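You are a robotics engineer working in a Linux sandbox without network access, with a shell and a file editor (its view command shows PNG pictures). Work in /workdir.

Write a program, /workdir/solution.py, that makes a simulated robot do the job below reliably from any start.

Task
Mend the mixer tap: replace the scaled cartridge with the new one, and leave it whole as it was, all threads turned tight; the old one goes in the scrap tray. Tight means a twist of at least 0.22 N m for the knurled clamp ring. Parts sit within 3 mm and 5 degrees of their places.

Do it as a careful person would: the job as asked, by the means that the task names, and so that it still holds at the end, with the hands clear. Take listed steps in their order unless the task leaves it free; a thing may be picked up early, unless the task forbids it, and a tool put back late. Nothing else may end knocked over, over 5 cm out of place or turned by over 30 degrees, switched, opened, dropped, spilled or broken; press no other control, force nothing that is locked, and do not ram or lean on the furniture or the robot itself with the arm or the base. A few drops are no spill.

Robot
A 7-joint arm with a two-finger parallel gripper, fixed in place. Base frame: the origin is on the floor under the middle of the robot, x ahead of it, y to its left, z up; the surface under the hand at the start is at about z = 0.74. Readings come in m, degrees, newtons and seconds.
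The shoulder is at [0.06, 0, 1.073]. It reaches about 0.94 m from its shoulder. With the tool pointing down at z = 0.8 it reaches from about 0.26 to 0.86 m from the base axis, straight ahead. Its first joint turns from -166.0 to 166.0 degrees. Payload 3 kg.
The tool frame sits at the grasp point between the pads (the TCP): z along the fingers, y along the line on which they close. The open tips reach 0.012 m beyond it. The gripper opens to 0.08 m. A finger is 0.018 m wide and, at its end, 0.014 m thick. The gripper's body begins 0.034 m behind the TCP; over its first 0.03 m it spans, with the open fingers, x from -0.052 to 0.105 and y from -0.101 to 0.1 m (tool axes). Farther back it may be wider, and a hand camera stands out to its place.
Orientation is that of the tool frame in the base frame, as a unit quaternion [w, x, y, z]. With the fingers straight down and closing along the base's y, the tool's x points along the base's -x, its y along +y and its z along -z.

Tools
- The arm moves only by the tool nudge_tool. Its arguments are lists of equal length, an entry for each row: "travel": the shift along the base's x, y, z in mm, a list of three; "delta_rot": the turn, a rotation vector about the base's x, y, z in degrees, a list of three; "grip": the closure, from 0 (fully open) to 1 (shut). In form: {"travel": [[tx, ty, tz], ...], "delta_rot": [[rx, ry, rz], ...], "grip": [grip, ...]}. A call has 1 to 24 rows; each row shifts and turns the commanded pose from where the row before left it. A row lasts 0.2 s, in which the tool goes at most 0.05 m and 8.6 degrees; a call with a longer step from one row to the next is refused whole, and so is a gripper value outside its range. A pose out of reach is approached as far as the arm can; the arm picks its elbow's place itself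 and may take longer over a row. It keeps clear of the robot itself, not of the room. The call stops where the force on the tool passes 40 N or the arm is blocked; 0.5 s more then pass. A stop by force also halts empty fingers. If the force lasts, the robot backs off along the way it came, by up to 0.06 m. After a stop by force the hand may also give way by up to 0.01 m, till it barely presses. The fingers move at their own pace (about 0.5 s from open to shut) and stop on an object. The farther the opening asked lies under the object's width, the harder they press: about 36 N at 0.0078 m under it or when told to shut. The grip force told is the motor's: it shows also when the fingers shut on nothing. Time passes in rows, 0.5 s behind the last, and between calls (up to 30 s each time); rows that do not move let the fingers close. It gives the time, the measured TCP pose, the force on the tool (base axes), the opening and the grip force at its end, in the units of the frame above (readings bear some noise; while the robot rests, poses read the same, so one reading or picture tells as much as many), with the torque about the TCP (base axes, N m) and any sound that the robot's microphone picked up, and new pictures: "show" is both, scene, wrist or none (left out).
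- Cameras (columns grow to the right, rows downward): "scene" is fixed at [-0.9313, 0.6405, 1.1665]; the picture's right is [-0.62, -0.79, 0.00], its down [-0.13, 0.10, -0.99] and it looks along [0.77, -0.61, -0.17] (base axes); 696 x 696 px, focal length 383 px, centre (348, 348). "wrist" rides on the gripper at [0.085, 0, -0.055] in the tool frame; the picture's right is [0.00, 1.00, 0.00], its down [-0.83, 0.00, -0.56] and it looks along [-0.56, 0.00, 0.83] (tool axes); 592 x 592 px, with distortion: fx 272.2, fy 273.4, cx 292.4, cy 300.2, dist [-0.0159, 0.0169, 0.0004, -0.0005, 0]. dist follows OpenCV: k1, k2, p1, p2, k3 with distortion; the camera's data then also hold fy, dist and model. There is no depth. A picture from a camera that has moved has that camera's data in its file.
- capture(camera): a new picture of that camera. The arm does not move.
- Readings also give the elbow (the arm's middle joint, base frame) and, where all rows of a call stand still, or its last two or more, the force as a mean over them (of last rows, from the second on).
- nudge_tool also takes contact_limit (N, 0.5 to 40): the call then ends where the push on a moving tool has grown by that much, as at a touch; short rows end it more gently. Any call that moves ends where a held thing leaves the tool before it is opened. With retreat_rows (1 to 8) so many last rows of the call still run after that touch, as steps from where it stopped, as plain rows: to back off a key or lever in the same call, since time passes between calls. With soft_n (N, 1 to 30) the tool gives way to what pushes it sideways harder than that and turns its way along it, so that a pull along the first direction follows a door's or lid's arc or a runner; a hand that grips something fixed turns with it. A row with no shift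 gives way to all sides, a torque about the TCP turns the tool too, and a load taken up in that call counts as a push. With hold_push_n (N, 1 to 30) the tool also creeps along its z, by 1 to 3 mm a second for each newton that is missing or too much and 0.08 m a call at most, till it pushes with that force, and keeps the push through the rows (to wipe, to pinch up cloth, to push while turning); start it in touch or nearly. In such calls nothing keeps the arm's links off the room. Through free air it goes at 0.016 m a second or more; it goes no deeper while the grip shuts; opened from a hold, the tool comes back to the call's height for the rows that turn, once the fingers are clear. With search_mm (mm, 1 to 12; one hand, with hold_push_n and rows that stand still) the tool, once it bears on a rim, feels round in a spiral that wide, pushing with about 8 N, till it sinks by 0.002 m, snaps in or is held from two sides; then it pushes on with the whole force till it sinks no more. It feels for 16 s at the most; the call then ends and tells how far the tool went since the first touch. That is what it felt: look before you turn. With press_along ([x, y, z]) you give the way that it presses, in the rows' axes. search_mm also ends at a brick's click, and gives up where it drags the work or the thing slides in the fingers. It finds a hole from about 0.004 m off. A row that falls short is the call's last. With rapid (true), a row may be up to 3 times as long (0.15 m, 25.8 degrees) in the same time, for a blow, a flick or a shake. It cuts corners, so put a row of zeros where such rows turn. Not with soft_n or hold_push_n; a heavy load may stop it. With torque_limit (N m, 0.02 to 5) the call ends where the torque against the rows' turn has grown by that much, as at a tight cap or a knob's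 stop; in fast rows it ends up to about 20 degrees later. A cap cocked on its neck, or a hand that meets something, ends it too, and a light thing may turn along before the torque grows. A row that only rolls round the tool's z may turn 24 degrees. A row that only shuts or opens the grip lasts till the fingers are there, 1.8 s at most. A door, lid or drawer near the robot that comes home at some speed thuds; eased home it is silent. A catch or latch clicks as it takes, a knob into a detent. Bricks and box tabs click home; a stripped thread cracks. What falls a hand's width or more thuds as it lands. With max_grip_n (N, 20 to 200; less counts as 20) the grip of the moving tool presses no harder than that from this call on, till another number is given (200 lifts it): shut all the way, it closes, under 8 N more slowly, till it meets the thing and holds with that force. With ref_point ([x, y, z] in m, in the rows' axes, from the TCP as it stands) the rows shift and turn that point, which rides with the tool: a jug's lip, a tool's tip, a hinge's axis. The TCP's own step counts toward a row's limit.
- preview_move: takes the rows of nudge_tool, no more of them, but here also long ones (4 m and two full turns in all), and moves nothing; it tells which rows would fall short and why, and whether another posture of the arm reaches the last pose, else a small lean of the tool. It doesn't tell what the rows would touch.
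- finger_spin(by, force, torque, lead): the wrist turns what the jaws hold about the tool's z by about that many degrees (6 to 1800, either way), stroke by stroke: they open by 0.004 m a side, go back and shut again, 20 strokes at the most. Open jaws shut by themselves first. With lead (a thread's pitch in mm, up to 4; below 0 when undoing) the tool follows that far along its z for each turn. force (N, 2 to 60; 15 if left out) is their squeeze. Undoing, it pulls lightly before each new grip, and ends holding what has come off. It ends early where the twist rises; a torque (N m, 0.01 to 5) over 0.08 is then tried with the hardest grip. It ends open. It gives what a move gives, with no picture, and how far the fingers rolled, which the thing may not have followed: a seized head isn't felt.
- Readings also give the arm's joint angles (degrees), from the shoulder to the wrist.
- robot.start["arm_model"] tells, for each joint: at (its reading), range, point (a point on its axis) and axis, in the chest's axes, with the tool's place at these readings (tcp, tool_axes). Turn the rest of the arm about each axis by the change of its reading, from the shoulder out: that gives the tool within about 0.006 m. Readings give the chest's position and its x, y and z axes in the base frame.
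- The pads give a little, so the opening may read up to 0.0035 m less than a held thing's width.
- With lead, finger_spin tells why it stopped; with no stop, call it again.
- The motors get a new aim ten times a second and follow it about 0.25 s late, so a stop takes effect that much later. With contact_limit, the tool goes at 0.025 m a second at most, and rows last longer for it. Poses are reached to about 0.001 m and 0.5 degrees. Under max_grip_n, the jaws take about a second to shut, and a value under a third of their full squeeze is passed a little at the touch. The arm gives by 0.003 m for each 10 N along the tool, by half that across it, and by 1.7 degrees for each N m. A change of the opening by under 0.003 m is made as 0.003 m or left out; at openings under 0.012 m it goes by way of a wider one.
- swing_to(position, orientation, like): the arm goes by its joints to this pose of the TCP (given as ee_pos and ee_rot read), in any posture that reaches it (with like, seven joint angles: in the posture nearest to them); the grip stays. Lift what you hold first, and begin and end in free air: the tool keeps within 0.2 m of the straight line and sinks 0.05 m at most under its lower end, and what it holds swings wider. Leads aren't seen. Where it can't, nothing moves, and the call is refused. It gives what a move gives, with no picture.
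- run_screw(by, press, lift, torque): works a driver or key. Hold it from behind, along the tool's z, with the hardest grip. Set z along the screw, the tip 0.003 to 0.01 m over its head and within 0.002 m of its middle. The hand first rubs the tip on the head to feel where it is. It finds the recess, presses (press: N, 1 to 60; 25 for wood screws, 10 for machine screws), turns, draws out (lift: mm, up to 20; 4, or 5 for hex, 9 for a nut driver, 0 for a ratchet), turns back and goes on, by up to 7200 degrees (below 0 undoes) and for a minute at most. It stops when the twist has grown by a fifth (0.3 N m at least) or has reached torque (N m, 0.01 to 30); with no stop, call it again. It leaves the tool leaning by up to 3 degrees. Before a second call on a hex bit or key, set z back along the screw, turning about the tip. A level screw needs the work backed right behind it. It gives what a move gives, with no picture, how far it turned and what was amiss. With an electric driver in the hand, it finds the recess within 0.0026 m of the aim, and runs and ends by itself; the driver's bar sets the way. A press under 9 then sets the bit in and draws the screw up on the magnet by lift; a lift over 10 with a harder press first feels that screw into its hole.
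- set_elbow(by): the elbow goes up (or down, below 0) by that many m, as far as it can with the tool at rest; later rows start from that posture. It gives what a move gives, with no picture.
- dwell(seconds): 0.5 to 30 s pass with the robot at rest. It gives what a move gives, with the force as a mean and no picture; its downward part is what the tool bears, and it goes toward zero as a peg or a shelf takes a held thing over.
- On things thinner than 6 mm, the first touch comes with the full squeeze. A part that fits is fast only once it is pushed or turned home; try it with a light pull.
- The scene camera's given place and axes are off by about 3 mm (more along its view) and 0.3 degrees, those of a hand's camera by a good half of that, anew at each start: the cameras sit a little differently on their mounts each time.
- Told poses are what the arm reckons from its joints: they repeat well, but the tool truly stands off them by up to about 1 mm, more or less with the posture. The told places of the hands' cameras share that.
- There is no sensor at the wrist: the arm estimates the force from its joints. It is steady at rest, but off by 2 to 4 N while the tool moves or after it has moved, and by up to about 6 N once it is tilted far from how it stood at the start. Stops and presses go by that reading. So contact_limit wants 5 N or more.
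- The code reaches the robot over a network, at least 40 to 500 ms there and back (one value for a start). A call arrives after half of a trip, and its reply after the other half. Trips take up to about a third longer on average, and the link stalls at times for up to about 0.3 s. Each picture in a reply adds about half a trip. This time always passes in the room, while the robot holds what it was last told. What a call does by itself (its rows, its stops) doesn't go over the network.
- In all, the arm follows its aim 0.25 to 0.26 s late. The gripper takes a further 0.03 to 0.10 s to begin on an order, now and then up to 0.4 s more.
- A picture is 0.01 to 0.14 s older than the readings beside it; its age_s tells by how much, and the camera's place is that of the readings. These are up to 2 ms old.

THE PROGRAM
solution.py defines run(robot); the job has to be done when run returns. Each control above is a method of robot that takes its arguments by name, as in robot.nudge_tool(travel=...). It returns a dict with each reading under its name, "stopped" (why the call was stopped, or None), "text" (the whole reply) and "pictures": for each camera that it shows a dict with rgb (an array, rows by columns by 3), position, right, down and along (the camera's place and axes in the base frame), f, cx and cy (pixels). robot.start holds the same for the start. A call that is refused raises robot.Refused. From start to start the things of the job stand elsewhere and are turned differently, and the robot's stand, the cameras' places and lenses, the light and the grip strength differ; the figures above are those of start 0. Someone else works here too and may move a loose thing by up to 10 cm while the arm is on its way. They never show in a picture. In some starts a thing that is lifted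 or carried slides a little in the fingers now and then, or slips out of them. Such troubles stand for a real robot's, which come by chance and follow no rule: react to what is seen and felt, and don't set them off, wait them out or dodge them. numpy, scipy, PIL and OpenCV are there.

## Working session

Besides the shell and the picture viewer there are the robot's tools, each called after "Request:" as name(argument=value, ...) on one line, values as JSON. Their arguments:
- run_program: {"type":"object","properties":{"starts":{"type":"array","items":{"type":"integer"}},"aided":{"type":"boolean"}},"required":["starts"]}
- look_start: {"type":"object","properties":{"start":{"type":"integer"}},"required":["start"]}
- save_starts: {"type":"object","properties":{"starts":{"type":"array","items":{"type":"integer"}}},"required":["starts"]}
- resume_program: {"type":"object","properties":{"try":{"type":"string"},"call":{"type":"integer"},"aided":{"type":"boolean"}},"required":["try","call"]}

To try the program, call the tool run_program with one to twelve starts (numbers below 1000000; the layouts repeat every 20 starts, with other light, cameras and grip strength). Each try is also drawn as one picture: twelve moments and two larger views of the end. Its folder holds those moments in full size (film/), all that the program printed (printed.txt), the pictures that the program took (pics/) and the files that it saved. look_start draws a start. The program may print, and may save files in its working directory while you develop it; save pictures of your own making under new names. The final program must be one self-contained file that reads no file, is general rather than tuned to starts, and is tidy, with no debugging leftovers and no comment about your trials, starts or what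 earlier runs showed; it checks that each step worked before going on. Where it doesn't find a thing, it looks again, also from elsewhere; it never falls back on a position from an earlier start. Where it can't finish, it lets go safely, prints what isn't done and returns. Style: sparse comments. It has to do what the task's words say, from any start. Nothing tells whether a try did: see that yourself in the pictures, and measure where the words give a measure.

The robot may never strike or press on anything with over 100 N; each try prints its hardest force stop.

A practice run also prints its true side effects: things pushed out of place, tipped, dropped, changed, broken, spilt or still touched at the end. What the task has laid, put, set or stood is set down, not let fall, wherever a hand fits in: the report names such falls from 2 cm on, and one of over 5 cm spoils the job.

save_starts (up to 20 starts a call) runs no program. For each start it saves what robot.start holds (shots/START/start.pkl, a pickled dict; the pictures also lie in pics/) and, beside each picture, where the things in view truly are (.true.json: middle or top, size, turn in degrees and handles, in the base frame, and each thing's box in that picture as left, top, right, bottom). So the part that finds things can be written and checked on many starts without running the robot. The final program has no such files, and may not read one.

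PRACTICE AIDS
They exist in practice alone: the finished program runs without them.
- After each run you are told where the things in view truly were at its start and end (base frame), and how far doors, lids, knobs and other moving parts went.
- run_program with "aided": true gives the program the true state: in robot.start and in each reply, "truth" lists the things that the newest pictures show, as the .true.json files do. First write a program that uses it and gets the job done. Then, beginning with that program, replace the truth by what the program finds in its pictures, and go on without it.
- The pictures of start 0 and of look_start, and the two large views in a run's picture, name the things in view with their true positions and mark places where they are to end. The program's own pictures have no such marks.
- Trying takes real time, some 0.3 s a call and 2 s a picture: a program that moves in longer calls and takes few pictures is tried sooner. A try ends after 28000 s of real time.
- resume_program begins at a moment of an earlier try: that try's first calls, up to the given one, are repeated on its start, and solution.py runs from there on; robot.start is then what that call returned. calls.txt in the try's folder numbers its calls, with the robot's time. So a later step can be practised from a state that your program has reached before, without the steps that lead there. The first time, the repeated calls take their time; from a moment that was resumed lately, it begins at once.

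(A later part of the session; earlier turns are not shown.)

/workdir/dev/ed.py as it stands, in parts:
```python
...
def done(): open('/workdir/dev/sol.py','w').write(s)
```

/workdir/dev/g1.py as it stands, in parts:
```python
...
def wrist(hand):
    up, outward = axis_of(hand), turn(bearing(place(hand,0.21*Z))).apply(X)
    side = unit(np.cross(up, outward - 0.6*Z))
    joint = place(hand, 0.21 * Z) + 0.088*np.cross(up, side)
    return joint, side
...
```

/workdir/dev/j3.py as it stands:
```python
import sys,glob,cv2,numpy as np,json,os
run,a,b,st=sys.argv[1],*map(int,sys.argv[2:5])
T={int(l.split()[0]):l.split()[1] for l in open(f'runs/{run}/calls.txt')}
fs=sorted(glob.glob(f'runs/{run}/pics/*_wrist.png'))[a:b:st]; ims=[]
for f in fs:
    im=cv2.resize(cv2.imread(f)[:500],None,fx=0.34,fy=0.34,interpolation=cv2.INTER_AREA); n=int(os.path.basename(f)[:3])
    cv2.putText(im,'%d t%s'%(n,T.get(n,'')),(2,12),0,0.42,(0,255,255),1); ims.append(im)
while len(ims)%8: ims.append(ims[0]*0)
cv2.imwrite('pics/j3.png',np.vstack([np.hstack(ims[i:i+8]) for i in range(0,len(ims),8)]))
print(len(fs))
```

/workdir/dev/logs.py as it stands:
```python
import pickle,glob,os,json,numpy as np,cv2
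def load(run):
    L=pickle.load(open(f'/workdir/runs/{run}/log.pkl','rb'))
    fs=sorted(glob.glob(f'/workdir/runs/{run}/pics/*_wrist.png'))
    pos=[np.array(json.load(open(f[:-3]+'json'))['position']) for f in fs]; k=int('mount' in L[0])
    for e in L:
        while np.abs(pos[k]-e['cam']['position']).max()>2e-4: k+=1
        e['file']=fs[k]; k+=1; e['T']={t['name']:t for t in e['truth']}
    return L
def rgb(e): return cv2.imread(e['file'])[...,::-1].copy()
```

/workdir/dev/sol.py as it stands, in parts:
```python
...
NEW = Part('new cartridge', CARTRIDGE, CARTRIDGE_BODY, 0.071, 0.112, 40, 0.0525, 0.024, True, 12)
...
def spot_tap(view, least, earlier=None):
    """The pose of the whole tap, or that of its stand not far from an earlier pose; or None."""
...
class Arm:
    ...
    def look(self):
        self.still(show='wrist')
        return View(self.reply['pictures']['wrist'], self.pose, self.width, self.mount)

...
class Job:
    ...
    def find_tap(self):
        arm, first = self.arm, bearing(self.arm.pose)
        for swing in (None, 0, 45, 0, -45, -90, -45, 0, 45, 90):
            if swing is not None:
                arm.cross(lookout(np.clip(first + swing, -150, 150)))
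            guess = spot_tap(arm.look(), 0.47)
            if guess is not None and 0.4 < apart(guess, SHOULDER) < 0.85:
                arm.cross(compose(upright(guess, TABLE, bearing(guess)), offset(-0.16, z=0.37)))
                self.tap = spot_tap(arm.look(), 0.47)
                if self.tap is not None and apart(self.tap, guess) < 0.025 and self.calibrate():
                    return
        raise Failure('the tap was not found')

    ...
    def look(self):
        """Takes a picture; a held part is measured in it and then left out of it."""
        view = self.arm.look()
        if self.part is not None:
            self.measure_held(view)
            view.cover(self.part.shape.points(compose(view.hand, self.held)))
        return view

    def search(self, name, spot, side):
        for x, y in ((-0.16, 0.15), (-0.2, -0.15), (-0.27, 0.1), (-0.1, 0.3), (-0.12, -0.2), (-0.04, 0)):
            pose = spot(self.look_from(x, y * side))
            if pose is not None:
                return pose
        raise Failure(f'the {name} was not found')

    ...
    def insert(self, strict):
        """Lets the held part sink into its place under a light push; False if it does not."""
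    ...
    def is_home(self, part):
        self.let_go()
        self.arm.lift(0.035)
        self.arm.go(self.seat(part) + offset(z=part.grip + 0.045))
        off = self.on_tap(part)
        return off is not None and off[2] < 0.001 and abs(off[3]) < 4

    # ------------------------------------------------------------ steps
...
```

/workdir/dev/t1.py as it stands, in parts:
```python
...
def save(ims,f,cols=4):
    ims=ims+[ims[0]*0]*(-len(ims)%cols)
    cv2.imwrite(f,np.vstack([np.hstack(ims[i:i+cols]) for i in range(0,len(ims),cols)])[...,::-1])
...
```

Request:
run_program(starts=[83,81], aided=true)

```text
start 83: the program ran to its end; ended at 493 s after 279 calls; force stops 0; side effects: none; picture: runs/046_start83/film.png
truly, at the start (base frame, m): new cartridge middle [0.435, 0.377, 0.778], turned 116.0 degrees; mixer shroud middle [0.652, 0.249, 0.858], turned -45.0 degrees; mixer lever middle [0.627, 0.224, 0.883], turned -45.0 degrees; scrap tray top [0.8, 0.04, 0.744], turned -21.0 degrees
truly, at the end (base frame, m): mixer shroud middle [0.652, 0.249, 0.858], turned -43.0 degrees; mixer lever middle [0.627, 0.224, 0.883], turned -45.0 degrees; scaled cartridge middle [0.777, 0.037, 0.778], turned -86.0 degrees; scrap tray top [0.8, 0.04, 0.744], turned -21.0 degrees; mixer tap body middle [0.633, 0.23, 0.794], turned -45.0 degrees; mixer tap leaflet middle [0.857, 0.376, 0.873], turned -47.0 degrees; spare parts tray middle [0.422, 0.347, 0.745], turned -70.0 degrees; scrap tray middle [0.8, 0.04, 0.755], turned -21.0 degrees

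start 81: the program ran to its end; ended at 631 s after 311 calls; force stops 0; side effects: none; picture: runs/046_start81/film.png
truly, at the start (base frame, m): new cartridge middle [0.057, 0.608, 0.778], turned -30.0 degrees; mixer shroud middle [0.285, 0.687, 0.858], turned 0.0 degrees; mixer lever middle [0.285, 0.652, 0.883], turned 0.0 degrees; scrap tray top [0.506, 0.678, 0.744], turned -25.0 degrees
truly, at the end (base frame, m): mixer shroud middle [0.285, 0.687, 0.858], turned 0.0 degrees; mixer lever middle [0.285, 0.652, 0.883], turned 0.0 degrees; scaled cartridge middle [0.496, 0.656, 0.778], turned -33.0 degrees; scrap tray top [0.506, 0.678, 0.744], turned -25.0 degrees; mixer tap body middle [0.285, 0.66, 0.794], turned 0.0 degrees; mixer tap leaflet middle [0.248, 0.914, 0.873], turned 8.0 degrees; scrap tray middle [0.506, 0.678, 0.755], turned -25.0 degrees; spare parts tray middle [0.024, 0.606, 0.745], turned -11.0 degrees
```

```bash
cd /workdir; for d in runs/046_*; do echo "== $d"; grep -E "spot_tap|calibrate|on_tap|is_home|tight|install|press|twist" $d/printed.txt | cut -c1-190 | awk '/calibrate|spot_tap/ || f; /install/{f=1}'; done; sed -n 80,120p dev/hook.py
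```

```text
== runs/046_start81
   1.0  spot_tap 0.4700 -> None sup 0.31 #1
   8.3  spot_tap 0.4700 -> [-600.6 453.4 740.0 y83.4 0.0 0.0] sup 0.49 #2
  13.8  spot_tap 0.4700 -> None sup 0.43 #3
  18.1  spot_tap 0.4700 -> None sup 0.44 #4
  22.6  spot_tap 0.4700 -> [-601.6 452.8 740.0 y83.3 0.0 0.0] sup 0.53 #5
  27.3  spot_tap 0.4700 -> None sup 0.44 #6
  33.8  spot_tap 0.4700 -> [285.7 682.2 740.0 y89.9 0.0 0.0] sup 0.74 #7
  38.4  spot_tap 0.4700 -> [285.5 684.0 740.0 y89.7 0.0 0.0] sup 0.76 #8
  65.6  calibrate  -> True [285.1 686.7 739.6 y90.0 0.0 0.0] mount [0.9 0.9 -1.3 y-0.0 -0.0 -0.0]
 358.0   press 7 24 soft_n=5 -> None F [0.6, 0.7, 3.2] [0.5 -0.1 73.9 y0.2 0.3 -0.0]
 362.2  press 12 16 soft_n=5 -> None F [-1.2, 2.1, 10.5] [2.1 -0.2 69.5 y0.3 -0.0 -0.5]
 365.1  press 2 10 soft_n=3 -> None F [-0.6, 1.3, 0.6] [1.3 -0.2 69.6 y0.2 0.2 0.1]
 370.2  on_tap new cartridge -> [-0.1 -0.1 0.2 y1.5 0.0 -0.1] sup 0.66 #52 tap [285.0 686.2 739.6 y89.8 0.0 0.0]
 370.2  is_home new cartridge -> True 
 370.2 install clamp ring
 411.9   press 7 14 soft_n=5 -> None F [-0.9, -2.3, 4.8] [0.4 -0.1 104.9 y-0.5 -0.0 0.2]
 417.3   on_tap clamp ring -> [0.3 -0.0 3.7 y0.0 0.0 0.4] sup 0.66 #61 tap [284.7 685.9 739.6 y89.8 0.0 0.0]
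 426.5   twist -233 of -233 F [-0.3, 9.1, 1.0] T 0.04
 433.1   on_tap clamp ring -> [-0.3 -0.4 2.8 y0.0 0.0 0.1] sup 0.65 #62 tap [285.0 687.1 739.6 y89.8 0.0 0.0]
 441.8   twist -227 of -227 F [-0.5, 0.3, -1.3] T 0.08
 448.1   on_tap clamp ring -> [-0.3 -0.3 2.1 y0.0 0.1 0.1] sup 0.64 #63 tap [284.9 687.1 739.6 y89.7 0.0 0.0]
 456.9   twist -226 of -227 F [-1.1, 0.4, -1.6] T 0.09
 463.2   on_tap clamp ring -> [-0.3 -0.3 1.0 y0.0 0.1 0.1] sup 0.63 #64 tap [284.9 687.0 739.6 y89.8 0.0 0.0]
 478.5   twist -227 of -227 F [1.9, 2.3, 0.2] T 0.2
 484.2   on_tap clamp ring -> [0.3 0.0 -0.4 y0.0 -0.1 0.4] sup 0.66 #65 tap [284.9 685.8 739.6 y89.8 0.0 0.0]
 498.6   twist -194 of -228 F [-2.1, 1.8, -0.5] T 0.1
 500.9   is_tight 0.0900 -> True [0.73, 0.93]
 507.3  on_tap clamp ring -> [0.4 -0.0 0.3 y0.0 0.2 0.4] sup 0.74 #66 tap [285.0 686.2 739.6 y89.9 0.0 0.0]
 507.3  is_home clamp ring -> True 
 507.3 install shroud
 557.6   press 7 14 soft_n=5 -> None F [-0.2, -1.9, 7.5] [1.0 0.3 108.9 y-0.2 -0.4 -0.4]
 561.8  press 26 16 soft_n=5 -> None F [-1.3, -4.0, 26.1] [1.0 -0.1 107.3 y-0.2 -0.5 -1.1]
 564.8  press 2 10 soft_n=3 -> None F [0.0, 0.9, 1.7] [0.9 -0.1 107.3 y-0.2 -0.5 -0.8]
 569.7  on_tap shroud -> [0.3 -0.1 -0.0 y0.0 0.1 0.1] sup 0.69 #77 tap [284.9 686.3 739.6 y90.0 0.0 0.0]
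 569.7  is_home shroud -> True 
 569.7 install lever
 615.0   press 7 14 soft_n=5 -> None F [0.9, -0.3, 6.5] [0.5 -0.3 128.7 y0.2 0.1 -0.2]
 619.2  press 28 16 soft_n=5 -> None F [-0.9, -3.4, 26.7] [1.3 -0.0 127.6 y0.2 -0.1 -0.9]
 622.1  press 2 10 soft_n=3 -> None F [0.5, 1.1, 1.0] [1.2 -0.0 127.6 y0.2 -0.0 -0.6]
 627.1  on_tap lever -> [0.6 0.0 -0.5 y0.4 0.1 0.1] sup 0.77 #87 tap [284.9 686.4 739.6 y89.9 0.0 0.0]
 627.1  is_home lever -> True 
== runs/046_start83
   0.8  spot_tap 0.4700 -> [651.5 248.8 740.0 y44.9 0.0 0.0] sup 0.78 #1
   5.3  spot_tap 0.4700 -> [651.5 247.0 740.0 y44.5 0.0 0.0] sup 0.73 #2
  29.8  calibrate  -> True [652.5 249.0 740.5 y44.9 0.0 0.0] mount [0.4 0.8 2.6 y-0.0 -0.0 -0.0]
 272.2   press 7 24 soft_n=5 -> None F [0.7, -1.3, 1.2] [0.3 0.4 76.4 y-360.2 -0.1 0.0]
 279.8   press 10 4 search_mm=3 -> None F [2.0, 1.3, 0.1] [0.5 0.4 70.8 y-358.1 0.4 -0.3]
 283.7  press 12 16 soft_n=5 -> None F [0.7, 0.5, 12.9] [1.9 -0.1 70.2 y-358.1 0.2 -0.6]
 286.4  press 2 10 soft_n=3 -> None F [0.7, -0.7, 2.3] [1.2 -0.1 70.2 y-358.1 0.3 -0.5]
 290.4  on_tap new cartridge -> [-0.2 -0.2 0.2 y-0.6 0.2 -0.1] sup 0.61 #44 tap [652.5 248.5 740.5 y44.8 0.0 0.0]
 290.4  is_home new cartridge -> True 
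 290.4 install clamp ring
 322.9   press 7 14 soft_n=5 -> None F [-1.3, 0.8, 6.5] [0.1 0.5 105.1 y-0.0 -0.0 0.2]
 327.5   on_tap clamp ring -> [0.5 -0.1 4.1 y0.0 0.1 0.5] sup 0.65 #52 tap [651.7 248.2 740.5 y44.6 0.0 0.0]
 334.9   twist -230 of -230 F [-1.9, -0.9, 5.4] T -0.01
 340.1   on_tap clamp ring -> [0.7 -0.1 3.2 y0.0 0.1 0.5] sup 0.61 #53 tap [651.9 248.4 740.5 y44.6 0.0 0.0]
 347.2   twist -225 of -224 F [0.4, 3.4, -1.0] T 0.07
 352.1   on_tap clamp ring -> [0.5 -0.1 2.1 y0.0 0.2 0.5] sup 0.62 #54 tap [651.7 248.5 740.5 y44.6 0.0 0.0]
 359.6   twist -225 of -224 F [1.9, -0.5, 0.6] T -0.02
 364.6   on_tap clamp ring -> [0.5 0.1 1.1 y0.0 -0.1 0.4] sup 0.62 #55 tap [651.8 248.3 740.5 y44.6 0.0 0.0]
 377.5   twist -225 of -225 F [1.4, 3.2, 0.5] T 0.0
 382.6   on_tap clamp ring -> [-0.1 -0.3 0.6 y0.0 -0.1 0.2] sup 0.64 #56 tap [652.8 249.4 740.5 y44.7 0.0 0.0]
 396.9   twist -190 of -225 F [0.8, -1.1, 0.3] T -0.17
 401.2   is_tight 0.0000 -> True [0.01, 0.06, 0.45, 0.75, 0.62]
 406.4  on_tap clamp ring -> [0.3 -0.2 0.1 y0.0 0.2 0.3] sup 0.73 #57 tap [652.5 249.0 740.5 y44.8 0.0 0.0]
 406.4  is_home clamp ring -> True 
 406.4 install shroud
 437.1   press 7 14 soft_n=5 -> None F [-1.7, -0.8, 6.2] [0.7 -0.3 108.9 y-0.2 -0.4 -0.1]
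 441.0  press 26 16 soft_n=5 -> None F [-3.1, -0.8, 25.4] [1.1 -0.2 106.3 y-0.2 -0.5 -0.8]
 443.6  press 2 10 soft_n=3 -> None F [2.9, 3.1, 0.9] [1.1 -0.2 106.4 y-0.2 -0.5 -0.8]
 447.8  on_tap shroud -> [0.2 -0.1 0.2 y0.0 0.0 0.1] sup 0.67 #65 tap [652.3 248.6 740.5 y44.7 0.0 0.0]
 447.8  is_home shroud -> True 
 447.8 install lever
 479.2   press 7 14 soft_n=5 -> None F [-0.3, -1.8, 6.4] [0.2 -0.3 129.2 y359.8 0.0 0.3]
 483.0  press 28 16 soft_n=5 -> None F [-4.9, -1.3, 27.2] [0.6 0.0 127.6 y359.8 -0.1 -0.2]
 485.7  press 2 10 soft_n=3 -> None F [-0.7, -0.6, 0.9] [0.4 0.1 127.6 y359.8 -0.1 0.4]
 489.4  on_tap lever -> [0.4 -0.1 0.1 y0.2 -0.1 0.1] sup 0.75 #73 tap [652.2 248.6 740.5 y44.7 0.0 0.0]
 489.4  is_home lever -> True 
_follow0 = Arm.follow
def _follow(self, way):
    if _job[0].part: _p('follow', ' '.join('%.0f' % (1000 * (h[2] - TABLE)) for h in way), 'far %.0f turn %.0f' % (1000 * apart(way[0], way[-1]), way[-1][3] - way[0][3]))
    return _follow0(self, way)
Arm.follow = _follow
_tw = []
_twist0 = Arm.twist
def _twist(self, by, *a, **k):
    y = self.pose[3]; r = _twist0(self, by, *a, **k)
    if by == -5: _tw.append(self.reply['torque'][2])
    elif self.grip == 1: _p('twist %.0f of %.0f' % (self.pose[3] - y, by), 'F', self.reply['wrist_force'], 'T', self.reply['torque'][2])
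    return r
Arm.twist = _twist
_wrap(Job, "is_tight", False, lambda s: (str(_tw), _tw.clear())[0])
_init0 = Job.__init__
def _init(self, robot):
    _init0(self, robot); _job[0] = self
Job.__init__ = _init
_run0 = run
def run(robot):
    try: _run0(robot)
    except Exception: _tb.print_exc(file=_sys.stdout)
    print('END t=%.0f pics=%d' % (_job[0].arm.reply['time'], len(_LOG)))
    print(' ' * 3000)
```

```bash
cd /workdir; grep -h "on_tap new cartridge" runs/04*/printed.txt runs/03[5-9]*/printed.txt | grep -o "\-> \[.*\] sup [0-9.]*" | tr -d '[]y' | awk '{print $4, $5, $9}' | sort -n | awk '{printf "%s/%s/%s  ", $1,$2,$3} END{print ""}'
```

```text
-0.4/-1.3/0.63  -0.3/-0.5/0.59  -0.3/-0.6/0.66  -0.3/1.3/0.66  -0.3/1.6/0.62  -0.2/1.8/0.67  -0.0/0.3/0.64  -0.0/1.6/0.63  0.0/1.5/0.63  0.1/1.0/0.66  0.2/-0.1/0.67  0.2/-0.3/0.68  0.2/-0.6/0.61  0.2/-1.1/0.63  0.2/-1.5/0.63  0.2/1.0/0.66  0.2/1.5/0.66  0.3/-1.8/0.60  0.4/0.8/0.64  0.4/1.5/0.55  0.4/1.5/0.62  0.4/2.1/0.57  0.5/1.4/0.65  0.6/1.4/0.62  0.7/1.0/0.61  0.7/1.1/0.58  0.7/1.4/0.58  0.9/-1.0/0.68  0.9/0.7/0.70  0.9/1.6/0.60  1.0/1.1/0.56  1.0/1.5/0.58  1.0/2.0/0.59  1.1/0.6/0.61  1.1/1.4/0.63  1.1/1.8/0.60  1.6/1.4/0.59  
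```

```bash
cd /workdir; cat > dev/k4.py <<'E'
import sys,glob,os,re; sys.path.insert(0,'dev')
from logs import *
import numpy as np
rows=[]
for d in sorted(glob.glob('runs/0[1-4]*')):
    if not os.path.exists(d+'/log.pkl'): continue
    L=pickle.load(open(d+'/log.pkl','rb')); txt=open(d+'/printed.txt').read().splitlines()
    for i,l in enumerate(txt):
        m=re.search(r'on_tap (new cartridge|clamp ring|shroud|lever) -> \[(\S+) (\S+) (\S+) y(\S+) .*sup (\S+) #(\d+)',l)
        if m and i+1<len(txt) and 'is_home' in txt[i+1]:
            e=L[int(m[7])-1]; nm={'lever': 'mixer lever', 'shroud': 'mixer shroud', 'clamp ring': 'knurled clamp ring'}.get(m[1],m[1])
            T=[t for t in e['truth'] if t['name']==nm]
            rows.append((m[1],float(m[4]),float(m[5]),float(m[6]),T[0]['centre'][2] if T else None,d[5:],txt[i+1].split()[-1]))
for p in ('new cartridge','clamp ring','shroud','lever'):
    R=sorted(r for r in rows if r[0]==p); print(p,len(R),'min',R[0][1],'median',R[len(R)//2][1], 'true z', sorted({r[4] for r in R if r[4]}), 'max yaw', max(abs(r[2]) for r in R))
    for r in R[-14:]: print('   ',r[1:])
E
python3 dev/k4.py; python3 - <<'E'
from PIL import Image
import glob
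fs=sorted(glob.glob('runs/046_start81/pics/*wrist.png'))[1:7]
W=Image.new('RGB',(592*3,592*2))
for i,f in enumerate(fs): W.paste(Image.open(f),(592*(i%3),592*(i//3)))
W.save('pics/k1.png')
E
```

```text
new cartridge 123 min -0.6 median 0.2 true z [0.845] max yaw 2.3
    (0.7, 1.3, 0.6, None, '019_start29', 'True')
    (0.7, 1.4, 0.58, 0.845, '044_start69', 'True')
    (0.7, 1.9, 0.64, None, '034_start58', 'True')
    (0.8, 2.0, 0.62, None, '032_start41', 'True')
    (0.9, -1.0, 0.68, 0.845, '042_start63', 'True')
    (0.9, 0.7, 0.7, 0.845, '042_start68', 'True')
    (0.9, 1.6, 0.6, 0.845, '040_start70', 'True')
    (1.0, 1.1, 0.56, 0.845, '040_start70', 'False')
    (1.0, 2.0, 0.59, 0.845, '042_start70', 'False')
    (1.1, -0.6, 0.65, None, '032_start43', 'False')
    (1.1, 0.3, 0.68, None, '032_start39', 'False')
    (1.1, 2.3, 0.65, 0.845, '026_start1', 'False')
    (1.4, 1.4, 0.62, None, '034_start57', 'False')
    (1.6, 1.4, 0.59, 0.845, '040_start70', 'False')Traceback (most recent call last):
  File "/workdir/dev/k4.py", line 15, in <module>
    R=sorted(r for r in rows if r[0]==p); print(p,len(R),'min',R[0][1],'median',R[len(R)//2][1], 'true z', sorted({r[4] for r in R if r[4]}), 'max yaw', max(abs(r[2]) for r in R))
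TypeError: '<' not supported between instances of 'float' and 'NoneType'
```

View /workdir/pics/k1.png

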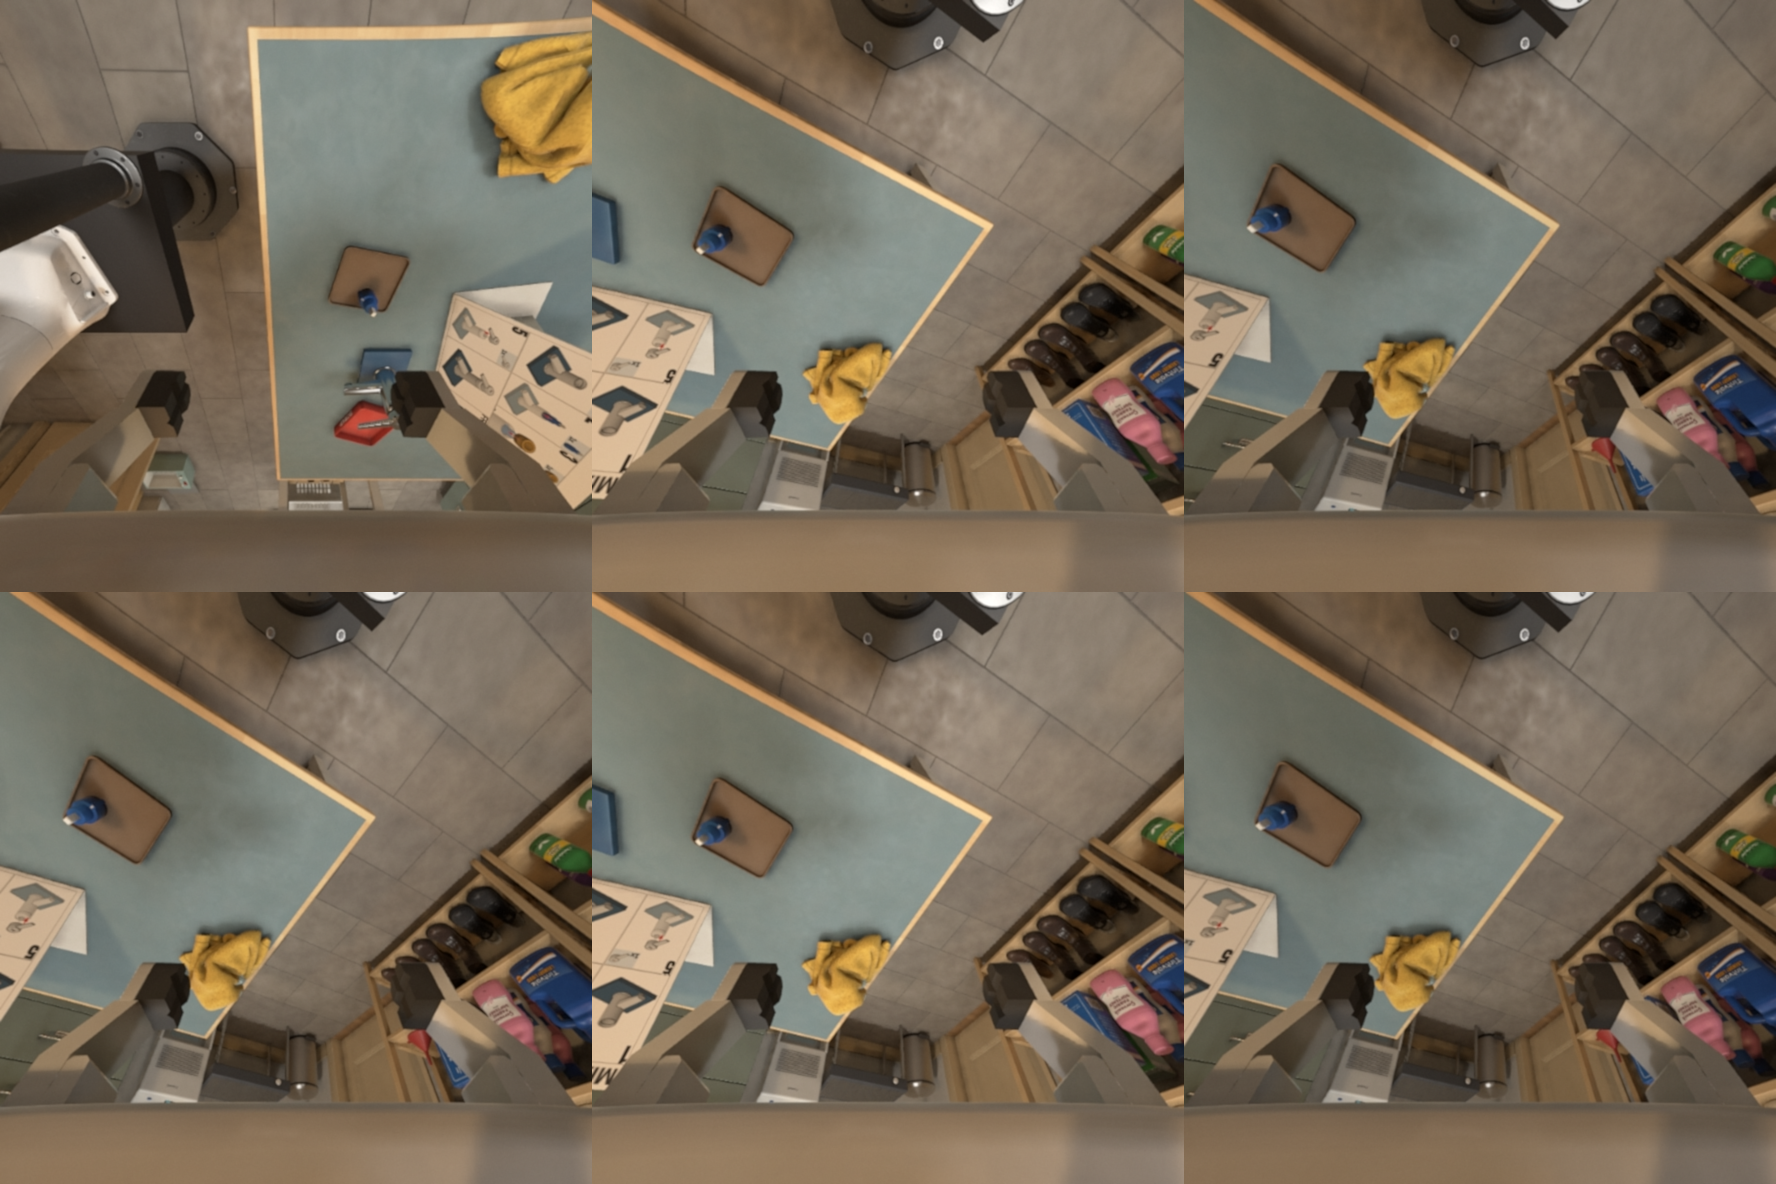

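```bash
cd /workdir; sed -i 's/R=sorted(r for r in rows if r\[0\]==p)/R=sorted((r for r in rows if r[0]==p),key=lambda r:r[1])/; s/R\[-14:\]/R[-8:]/' dev/k4.py; python3 dev/k4.py; grep -h "is_tight" runs/0[3-4]*/printed.txt | grep False | cut -c1-140 | head -30; grep -h "is_tight" runs/0[3-4]*/printed.txt | wc -l
```

```text
new cartridge 123 min -0.6 median 0.2 true z [0.845] max yaw 2.3
    (0.9, 0.7, 0.7, 0.845, '042_start68', 'True')
    (1.0, 1.1, 0.56, 0.845, '040_start70', 'False')
    (1.0, 2.0, 0.59, 0.845, '042_start70', 'False')
    (1.1, 2.3, 0.65, 0.845, '026_start1', 'False')
    (1.1, 0.3, 0.68, None, '032_start39', 'False')
    (1.1, -0.6, 0.65, None, '032_start43', 'False')
    (1.4, 1.4, 0.62, None, '034_start57', 'False')
    (1.6, 1.4, 0.59, 0.845, '040_start70', 'False')
clamp ring 113 min -1.1 median -0.4 true z [0.85] max yaw 0.0
    (0.0, 0.0, 0.76, 0.85, '040_start70', 'True')
    (0.1, 0.0, 0.83, 0.85, '022_start21', 'True')
    (0.1, 0.0, 0.74, 0.85, '029_start29', 'True')
    (0.1, 0.0, 0.73, 0.85, '046_start83', 'True')
    (0.2, 0.0, 0.71, 0.85, '037_start29', 'True')
    (0.2, 0.0, 0.72, 0.85, '038_start29', 'True')
    (0.3, 0.0, 0.74, 0.85, '046_start81', 'True')
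    (0.4, 0.0, 0.74, 0.85, '025_start29', 'True')
shroud 109 min -0.5 median 0.0 true z [0.858] max yaw 0.0
    (0.3, 0.0, 0.76, 0.858, '040_start66', 'True')
    (0.3, 0.0, 0.7, 0.858, '040_start70', 'True')
    (0.4, 0.0, 0.75, 0.858, '022_start21', 'True')
    (0.4, 0.0, 0.71, 0.858, '029_start22', 'True')
    (0.5, 0.0, 0.72, None, '032_start43', 'True')
    (0.5, 0.0, 0.7, 0.858, '042_start64', 'True')
    (0.6, 0.0, 0.7, None, '032_start38', 'True')
    (0.7, 0.0, 0.76, None, '034_start57', 'True')
lever 108 min -0.7 median -0.1 true z [0.882, 0.883] max yaw 3.1
    (0.2, 0.5, 0.84, 0.883, '029_start21', 'True')
    (0.2, 0.7, 0.81, None, '032_start47', 'True')
    (0.2, 0.1, 0.78, None, '034_start55', 'True')
    (0.2, 0.0, 0.82, 0.883, '036_start21', 'True')
    (0.2, 0.2, 0.79, 0.883, '044_start60', 'True')
    (0.3, 0.3, 0.8, 0.883, '022_start20', 'True')
    (0.3, -0.1, 0.79, None, '032_start40', 'True')
    (0.6, 0.0, 0.73, 0.883, '037_start33', 'True')
 442.9   is_tight 0.0700 -> False [0.06, -0.03, 0.18, 0.18, 0.19, 0.14, 0.01, -0.05]
 375.3   is_tight 0.1950 -> False [0.17, 0.18, 0.26, 0.16, 0.21, 0.17, 0.26, 0.25]
 420.2   is_tight 0.0500 -> False [0.11, 0.06, 0.07, 0.06, 0.0, 0.05, 0.05, 0.07]
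 431.5   is_tight 0.0500 -> False [-0.17, -0.08, 0.12, 0.05, 0.14, 0.17, 0.15, -0.02]
 453.3   is_tight 0.0500 -> False [0.35, 0.56, 0.39, 0.41, 0.18, 0.01, -0.07, -0.04]
 473.0   is_tight 0.0350 -> False [0.16, 0.1, 0.07, 0.06, 0.11, 0.07, 0.1, 0.02]
 366.8   is_tight 0.0600 -> False [0.06, 0.02, 0.27, 0.21, 0.16, 0.2, 0.03, 0.29]
 361.6   is_tight 0.0300 -> False [0.16, -0.07, -0.1, 0.05, 0.13, 0.0, -0.02, 0.02]
 405.3   is_tight 0.0700 -> False [0.01, 0.12, 0.05, 0.06, 0.03, 0.15, 0.19, 0.15]
 990.1   is_tight 0.0900 -> False [0.1, 0.03, 0.09, 0.03, 0.04, 0.0, 0.09, 0.06]
 469.6   is_tight -0.0100 -> False [-0.04, 0.01, -0.04, -0.02, 0.04, 0.01, 0.02, 0.14]
 673.8   is_tight 0.0200 -> False [-0.01, 0.08, 0.02, -0.11, -0.22, -0.09, 0.04, 0.0]
 504.4   is_tight 0.0400 -> False [0.0, 0.26, -0.07, 0.17, 0.13, 0.01, 0.1, 0.14]
 517.0   is_tight 0.0200 -> False [0.01, 0.1, -0.05, -0.05, 0.1, -0.11, -0.04, 0.02]
 597.2   is_tight 0.1300 -> False [0.17, 0.16, 0.12, 0.21, 0.2, 0.14, 0.27, 0.32]
69
```

```bash
cd /workdir; python3 - <<'E'
import sys; sys.path.insert(0,'dev'); from ed import *
rep("""        for swing in (None, 0, 45, 0, -45, -90, -45, 0, 45, 90):
""","""        for least, swing in itertools.product((0.56, 0.47), (None, 0, 45, 0, -45, -90, -45, 0, 45, 90, 45)):
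""")
rep("spot_tap(arm.look(), 0.47)","spot_tap(arm.look(), least)",2)
rep("""        return off is not None and off[2] < 0.001 and abs(off[3]) < 4
""","""        allowed = 0.002 if part is NEW or self.arm.snapped else 0.001
        return off is not None and off[2] < allowed and abs(off[3]) < 4
""")
done()
E
diff dev/sol_v5.py dev/sol.py; awk 'length>120' dev/sol.py | wc -l; cp dev/sol.py dev/sol_v6.py; cp dev/sol.py solution.py; python3 -c "import solution"; md5sum solution.py
```

```text
830c830
<         for swing in (None, 0, 45, 0, -45, -90, -45, 0, 45, 90):
---
>         for least, swing in itertools.product((0.56, 0.47), (None, 0, 45, 0, -45, -90, -45, 0, 45, 90, 45)):
833c833
<             guess = spot_tap(arm.look(), 0.47)
---
>             guess = spot_tap(arm.look(), least)
836c836
<                 self.tap = spot_tap(arm.look(), 0.47)
---
>                 self.tap = spot_tap(arm.look(), least)
1444c1444,1445
<         return off is not None and off[2] < 0.001 and abs(off[3]) < 4
---
>         allowed = 0.002 if part is NEW or self.arm.snapped else 0.001
>         return off is not None and off[2] < allowed and abs(off[3]) < 4
0
bbbbf2e2ef2036a65e011fa8c7fa5790  solution.py
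```

Request:
run_program(starts=[84,85,86,87,88,89,90,91,92,93,101,103], aided=false)

```text
start 84: the program ran to its end; ended at 524 s after 304 calls; force stops 0; side effects: none; picture: runs/047_start84/film.png
truly, at the start (base frame, m): new cartridge middle [0.025, 0.396, 0.774], turned 131.0 degrees; mixer shroud middle [0.335, 0.537, 0.858], turned 0.0 degrees; mixer lever middle [0.335, 0.502, 0.883], turned 0.0 degrees; scrap tray top [0.582, 0.483, 0.744], turned -28.0 degrees; mixer tap body middle [0.335, 0.511, 0.794], turned 0.0 degrees; mixer tap leaflet middle [0.39, 0.749, 0.873], turned 6.0 degrees; spare parts tray middle [0.073, 0.506, 0.745], turned 17.0 degrees
truly, at the end (base frame, m): mixer shroud middle [0.335, 0.537, 0.858], turned 0.0 degrees; mixer lever middle [0.335, 0.502, 0.883], turned 0.0 degrees; scaled cartridge middle [0.565, 0.465, 0.778], turned -43.0 degrees; scrap tray top [0.582, 0.483, 0.744], turned -28.0 degrees; mixer tap body middle [0.335, 0.51, 0.794], turned 0.0 degrees; mixer tap leaflet middle [0.39, 0.749, 0.873], turned 6.0 degrees; scrap tray middle [0.582, 0.483, 0.755], turned -28.0 degrees; spare parts tray middle [0.073, 0.506, 0.745], turned 17.0 degrees
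The tap is mended.

start 85: the program ran to its end; ended at 521 s after 298 calls; force stops 0; side effects: none; picture: runs/047_start85/film.png
truly, at the start (base frame, m): new cartridge middle [0.363, -0.316, 0.778], turned 166.0 degrees; mixer shroud middle [0.214, -0.617, 0.858], turned -135.0 degrees; mixer lever middle [0.189, -0.592, 0.883], turned -135.0 degrees; scrap tray top [0.004, -0.722, 0.744], turned -110.0 degrees; scrap tray middle [0.004, -0.722, 0.755], turned -110.0 degrees
truly, at the end (base frame, m): mixer shroud middle [0.214, -0.617, 0.858], turned -133.0 degrees; mixer lever middle [0.189, -0.592, 0.883], turned -135.0 degrees; scaled cartridge middle [0.003, -0.695, 0.778], turned 175.0 degrees; scrap tray top [0.004, -0.722, 0.744], turned -110.0 degrees; mixer tap body middle [0.195, -0.598, 0.794], turned -135.0 degrees; mixer tap leaflet middle [0.364, -0.783, 0.873], turned -143.0 degrees; scrap tray middle [0.004, -0.722, 0.755], turned -110.0 degrees; spare parts tray middle [0.327, -0.344, 0.745], turned -159.0 degrees
The tap is mended.

start 86: the program ran to its end; ended at 515 s after 303 calls; force stops 0; side effects: none; picture: runs/047_start86/film.png
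truly, at the start (base frame, m): new cartridge middle [0.419, 0.265, 0.778], turned 136.0 degrees; mixer shroud middle [0.687, 0.143, 0.858], turned -45.0 degrees; mixer lever middle [0.663, 0.118, 0.883], turned -45.0 degrees; scrap tray top [0.8, -0.061, 0.744], turned -48.0 degrees
truly, at the end (base frame, m): mixer shroud middle [0.688, 0.144, 0.858], turned -45.0 degrees; mixer lever middle [0.663, 0.119, 0.883], turned -44.0 degrees; scaled cartridge middle [0.777, -0.061, 0.778], turned -95.0 degrees; scrap tray top [0.8, -0.061, 0.744], turned -48.0 degrees; mixer tap body middle [0.669, 0.125, 0.794], turned -45.0 degrees; mixer tap leaflet middle [0.867, 0.251, 0.873], turned -35.0 degrees; scrap tray middle [0.8, -0.061, 0.755], turned -48.0 degrees; spare parts tray middle [0.456, 0.27, 0.745], turned -71.0 degrees
The tap is mended.

start 87: the program ran to its end; ended at 492 s after 298 calls; force stops 0; side effects: none; picture: runs/047_start87/film.png
truly, at the start (base frame, m): new cartridge middle [0.305, 0.477, 0.774], turned 35.0 degrees; mixer shroud middle [0.617, 0.284, 0.858], turned -45.0 degrees; mixer lever middle [0.592, 0.26, 0.883], turned -45.0 degrees; scrap tray top [0.715, 0.028, 0.744], turned -61.0 degrees; spare parts tray middle [0.396, 0.4, 0.745], turned -44.0 degrees; yellow pyjama top middle [0.332, 0.762, 0.775], its own corners (two of the hem, then the upper outer ends) [[0.28, 0.712, 0.742], [0.32, 0.754, 0.741], [0.424, 0.727, 0.744], [0.243, 0.761, 0.741]], the middle of its top edge [0.416, 0.818, 0.742], 19% lying open
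truly, at the end (base frame, m): mixer shroud middle [0.615, 0.279, 0.858], turned -94.0 degrees; mixer lever middle [0.589, 0.256, 0.883], turned -49.0 degrees; scaled cartridge middle [0.692, 0.025, 0.778], turned -88.0 degrees; scrap tray top [0.715, 0.028, 0.744], turned -61.0 degrees; mixer tap body middle [0.595, 0.262, 0.794], turned -49.0 degrees; mixer tap leaflet middle [0.782, 0.445, 0.873], turned -61.0 degrees; spare parts tray middle [0.396, 0.4, 0.745], turned -44.0 degrees; scrap tray middle [0.715, 0.028, 0.755], turned -61.0 degrees
The tap is mended.

start 88: the program ran to its end; ended at 544 s after 346 calls; force stops 0; side effects: none; picture: runs/047_start88/film.png
truly, at the start (base frame, m): new cartridge middle [0.419, 0.322, 0.778], turned -156.0 degrees; mixer shroud middle [0.652, 0.178, 0.858], turned -45.0 degrees; mixer lever middle [0.627, 0.153, 0.883], turned -45.0 degrees; scrap tray top [0.786, -0.058, 0.744], turned -21.0 degrees; spare parts tray middle [0.458, 0.344, 0.745], turned -35.0 degrees
truly, at the end (base frame, m): mixer shroud middle [0.652, 0.178, 0.858], turned -42.0 degrees; mixer lever middle [0.627, 0.154, 0.883], turned -45.0 degrees; scaled cartridge middle [0.761, -0.058, 0.778], turned -95.0 degrees; scrap tray top [0.786, -0.058, 0.744], turned -21.0 degrees; mixer tap body middle [0.633, 0.16, 0.794], turned -45.0 degrees; mixer tap leaflet middle [0.818, 0.342, 0.873], turned -36.0 degrees; spare parts tray middle [0.458, 0.344, 0.745], turned -35.0 degrees; scrap tray middle [0.786, -0.058, 0.755], turned -21.0 degrees
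The tap is mended.

start 89: the program ran to its end; ended at 494 s after 321 calls; force stops 0; side effects: none; picture: runs/047_start89/film.png
truly, at the start (base frame, m): new cartridge middle [0.434, 0.371, 0.774], turned -65.0 degrees; mixer shroud middle [0.758, 0.214, 0.858], turned -45.0 degrees; mixer lever middle [0.733, 0.189, 0.883], turned -45.0 degrees; scrap tray top [0.937, 0.015, 0.744], turned -42.0 degrees; yellow pyjama top middle [0.473, 0.691, 0.775], its own corners (two of the hem, then the upper outer ends) [[0.421, 0.641, 0.742], [0.461, 0.683, 0.741], [0.565, 0.657, 0.744], [0.384, 0.69, 0.741]], the middle of its top edge [0.557, 0.747, 0.742], 19% lying open; spare parts tray middle [0.548, 0.312, 0.745], turned -30.0 degrees
truly, at the end (base frame, m): mixer shroud middle [0.758, 0.214, 0.858], turned -42.0 degrees; mixer lever middle [0.733, 0.189, 0.883], turned -45.0 degrees; scaled cartridge middle [0.913, 0.014, 0.778], turned -87.0 degrees; scrap tray top [0.937, 0.015, 0.744], turned -42.0 degrees; mixer tap body middle [0.739, 0.195, 0.794], turned -45.0 degrees; mixer tap leaflet middle [0.954, 0.329, 0.873], turned -55.0 degrees; spare parts tray middle [0.548, 0.312, 0.745], turned -30.0 degrees; scrap tray middle [0.937, 0.015, 0.755], turned -42.0 degrees
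The tap is mended.

start 90: the program ran to its end; ended at 479 s after 288 calls; force stops 0; side effects: none; picture: runs/047_start90/film.png
truly, at the start (base frame, m): new cartridge middle [0.404, 0.336, 0.778], turned 136.0 degrees; mixer shroud middle [0.652, 0.178, 0.858], turned -45.0 degrees; mixer lever middle [0.627, 0.153, 0.883], turned -45.0 degrees; scrap tray top [0.771, -0.085, 0.744], turned -58.0 degrees
truly, at the end (base frame, m): mixer shroud middle [0.652, 0.178, 0.858], turned -42.0 degrees; mixer lever middle [0.627, 0.153, 0.883], turned -45.0 degrees; scaled cartridge middle [0.748, -0.082, 0.778], turned -98.0 degrees; scrap tray top [0.771, -0.085, 0.744], turned -58.0 degrees; mixer tap body middle [0.633, 0.159, 0.794], turned -45.0 degrees; mixer tap leaflet middle [0.844, 0.283, 0.873], turned -43.0 degrees; spare parts tray middle [0.421, 0.299, 0.745], turned -54.0 degrees; scrap tray middle [0.771, -0.085, 0.755], turned -58.0 degrees
The tap is mended.

start 91: the program ran to its end; ended at 578 s after 312 calls; force stops 0; side effects: none; picture: runs/047_start91/film.png
truly, at the start (base frame, m): new cartridge middle [0.445, 0.293, 0.778], turned -40.0 degrees; mixer shroud middle [0.652, 0.178, 0.858], turned -45.0 degrees; mixer lever middle [0.627, 0.153, 0.883], turned -45.0 degrees; scrap tray top [0.81, -0.054, 0.744], turned -18.0 degrees
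truly, at the end (base frame, m): mixer shroud middle [0.652, 0.178, 0.858], turned -43.0 degrees; mixer lever middle [0.627, 0.154, 0.883], turned -45.0 degrees; scaled cartridge middle [0.784, -0.056, 0.778], turned -94.0 degrees; scrap tray top [0.81, -0.054, 0.744], turned -18.0 degrees; mixer tap body middle [0.633, 0.16, 0.794], turned -45.0 degrees; mixer tap leaflet middle [0.797, 0.345, 0.873], turned -48.0 degrees; spare parts tray middle [0.424, 0.26, 0.745], turned -53.0 degrees; scrap tray middle [0.81, -0.054, 0.755], turned -18.0 degrees
The tap is mended.

start 92: the program ran to its end; ended at 665 s after 329 calls; force stops 0; side effects: none; picture: runs/047_start92/film.png
truly, at the start (base frame, m): new cartridge middle [0.506, 0.415, 0.778], turned 136.0 degrees; mixer shroud middle [0.723, 0.249, 0.858], turned -45.0 degrees; mixer lever middle [0.698, 0.224, 0.883], turned -45.0 degrees; scrap tray top [0.871, 0.081, 0.744], turned -29.0 degrees
truly, at the end (base frame, m): mixer shroud middle [0.723, 0.249, 0.858], turned -44.0 degrees; mixer lever middle [0.698, 0.224, 0.883], turned -45.0 degrees; scaled cartridge middle [0.845, 0.078, 0.778], turned -86.0 degrees; scrap tray top [0.871, 0.081, 0.744], turned -29.0 degrees; mixer tap body middle [0.704, 0.23, 0.794], turned -45.0 degrees; mixer tap leaflet middle [0.889, 0.393, 0.873], turned -44.0 degrees; scrap tray middle [0.871, 0.081, 0.755], turned -29.0 degrees; spare parts tray middle [0.537, 0.425, 0.745], turned -25.0 degrees
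The tap is mended.

start 93: the program ran to its end; ended at 822 s after 302 calls; force stops 0; side effects: bt old on the floor; picture: runs/047_start93/film.png
truly, at the start (base frame, m): new cartridge middle [0.323, 0.461, 0.774], turned -16.0 degrees; mixer shroud middle [0.617, 0.284, 0.858], turned -45.0 degrees; mixer lever middle [0.592, 0.26, 0.883], turned -45.0 degrees; scrap tray top [0.749, 0.091, 0.744], turned -34.0 degrees; spare parts tray middle [0.368, 0.375, 0.745], turned -41.0 degrees
truly, at the end (base frame, m): new cartridge middle [0.323, 0.461, 0.774], turned -16.0 degrees; knurled clamp ring middle [0.648, -0.04, 0.75], turned 49.0 degrees; mixer shroud middle [0.398, 0.204, 0.749], turned -45.0 degrees; mixer lever middle [0.537, 0.07, 0.755], turned -106.0 degrees; scaled cartridge middle [0.251, -0.154, 0.034], turned 50.0 degrees; scrap tray top [0.749, 0.091, 0.744], turned -34.0 degrees; mixer tap body middle [0.598, 0.266, 0.794], turned -45.0 degrees; spare parts tray middle [0.368, 0.375, 0.745], turned -41.0 degrees; scrap tray middle [0.749, 0.091, 0.755], turned -34.0 degrees
Stopped: the old cartridge was not found. Not done: remove the old cartridge; fit the new cartridge; fit the clamp ring; fit the shroud; fit the lever.

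start 101: the program ran to its end; ended at 478 s after 297 calls; force stops 0; side effects: none; picture: runs/047_start101/film.png
truly, at the start (base frame, m): new cartridge middle [0.057, 0.608, 0.778], turned -30.0 degrees; mixer shroud middle [0.285, 0.687, 0.858], turned 0.0 degrees; mixer lever middle [0.285, 0.652, 0.883], turned 0.0 degrees; scrap tray top [0.507, 0.677, 0.744], turned -25.0 degrees
truly, at the end (base frame, m): mixer shroud middle [0.285, 0.687, 0.858], turned -1.0 degrees; mixer lever middle [0.285, 0.652, 0.883], turned 0.0 degrees; scaled cartridge middle [0.497, 0.658, 0.778], turned -34.0 degrees; scrap tray top [0.507, 0.677, 0.744], turned -25.0 degrees; mixer tap body middle [0.285, 0.66, 0.794], turned 0.0 degrees; mixer tap leaflet middle [0.249, 0.914, 0.873], turned 8.0 degrees; scrap tray middle [0.507, 0.677, 0.755], turned -25.0 degrees; spare parts tray middle [0.024, 0.606, 0.745], turned -11.0 degrees
The tap is mended.

start 103: the program ran to its end; ended at 585 s after 320 calls; force stops 0; side effects: none; picture: runs/047_start103/film.png
truly, at the start (base frame, m): new cartridge middle [0.435, 0.377, 0.778], turned 116.0 degrees; mixer shroud middle [0.652, 0.249, 0.858], turned -45.0 degrees; mixer lever middle [0.627, 0.224, 0.883], turned -45.0 degrees; scrap tray top [0.8, 0.04, 0.744], turned -21.0 degrees; spare parts tray middle [0.422, 0.347, 0.745], turned -70.0 degrees
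truly, at the end (base frame, m): mixer shroud middle [0.652, 0.249, 0.858], turned -42.0 degrees; mixer lever middle [0.627, 0.224, 0.883], turned -46.0 degrees; scaled cartridge middle [0.775, 0.037, 0.778], turned -85.0 degrees; scrap tray top [0.801, 0.04, 0.744], turned -21.0 degrees; mixer tap body middle [0.633, 0.23, 0.794], turned -45.0 degrees; mixer tap leaflet middle [0.857, 0.376, 0.873], turned -47.0 degrees; spare parts tray middle [0.422, 0.347, 0.745], turned -70.0 degrees; scrap tray middle [0.801, 0.04, 0.755], turned -21.0 degrees
The tap is mended.
```

```bash
cd /workdir; python3 dev/j3.py 047_start93 30 78 1; cp pics/j3.png pics/k_93.png; python3 dev/j3.py 047_start87 10 100 1; cp pics/j3.png pics/k_87.png; sed -n 110,150p runs/047_start93/calls.txt | tr '\n' ';'
```

```text
48
73
110 241.3 s nudge_tool;111 242.4 s nudge_tool;112 243.5 s nudge_tool;113 246.5 s nudge_tool;114 247.9 s nudge_tool;115 249.7 s nudge_tool;116 250.9 s nudge_tool;117 252.0 s nudge_tool;118 252.8 s preview_move;119 253.8 s nudge_tool;120 255.5 s nudge_tool;121 257.1 s nudge_tool;122 258.8 s nudge_tool;123 259.9 s nudge_tool;124 261.0 s nudge_tool;125 262.8 s nudge_tool;126 264.0 s nudge_tool;127 265.9 s nudge_tool;128 267.0 s nudge_tool;129 269.3 s nudge_tool;130 270.4 s nudge_tool;131 273.3 s nudge_tool;132 274.4 s nudge_tool;133 279.0 s nudge_tool;134 280.0 s nudge_tool;135 283.9 s nudge_tool;136 285.0 s nudge_tool;137 288.9 s nudge_tool;138 290.1 s nudge_tool;139 293.8 s nudge_tool;140 294.9 s nudge_tool;141 309.9 s nudge_tool;142 311.0 s nudge_tool;143 312.8 s preview_move;144 315.5 s nudge_tool;145 317.9 s nudge_tool;146 320.8 s nudge_tool;147 322.1 s nudge_tool;148 324.4 s nudge_tool;149 325.6 s nudge_tool;150 329.5 s preview_move;
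```

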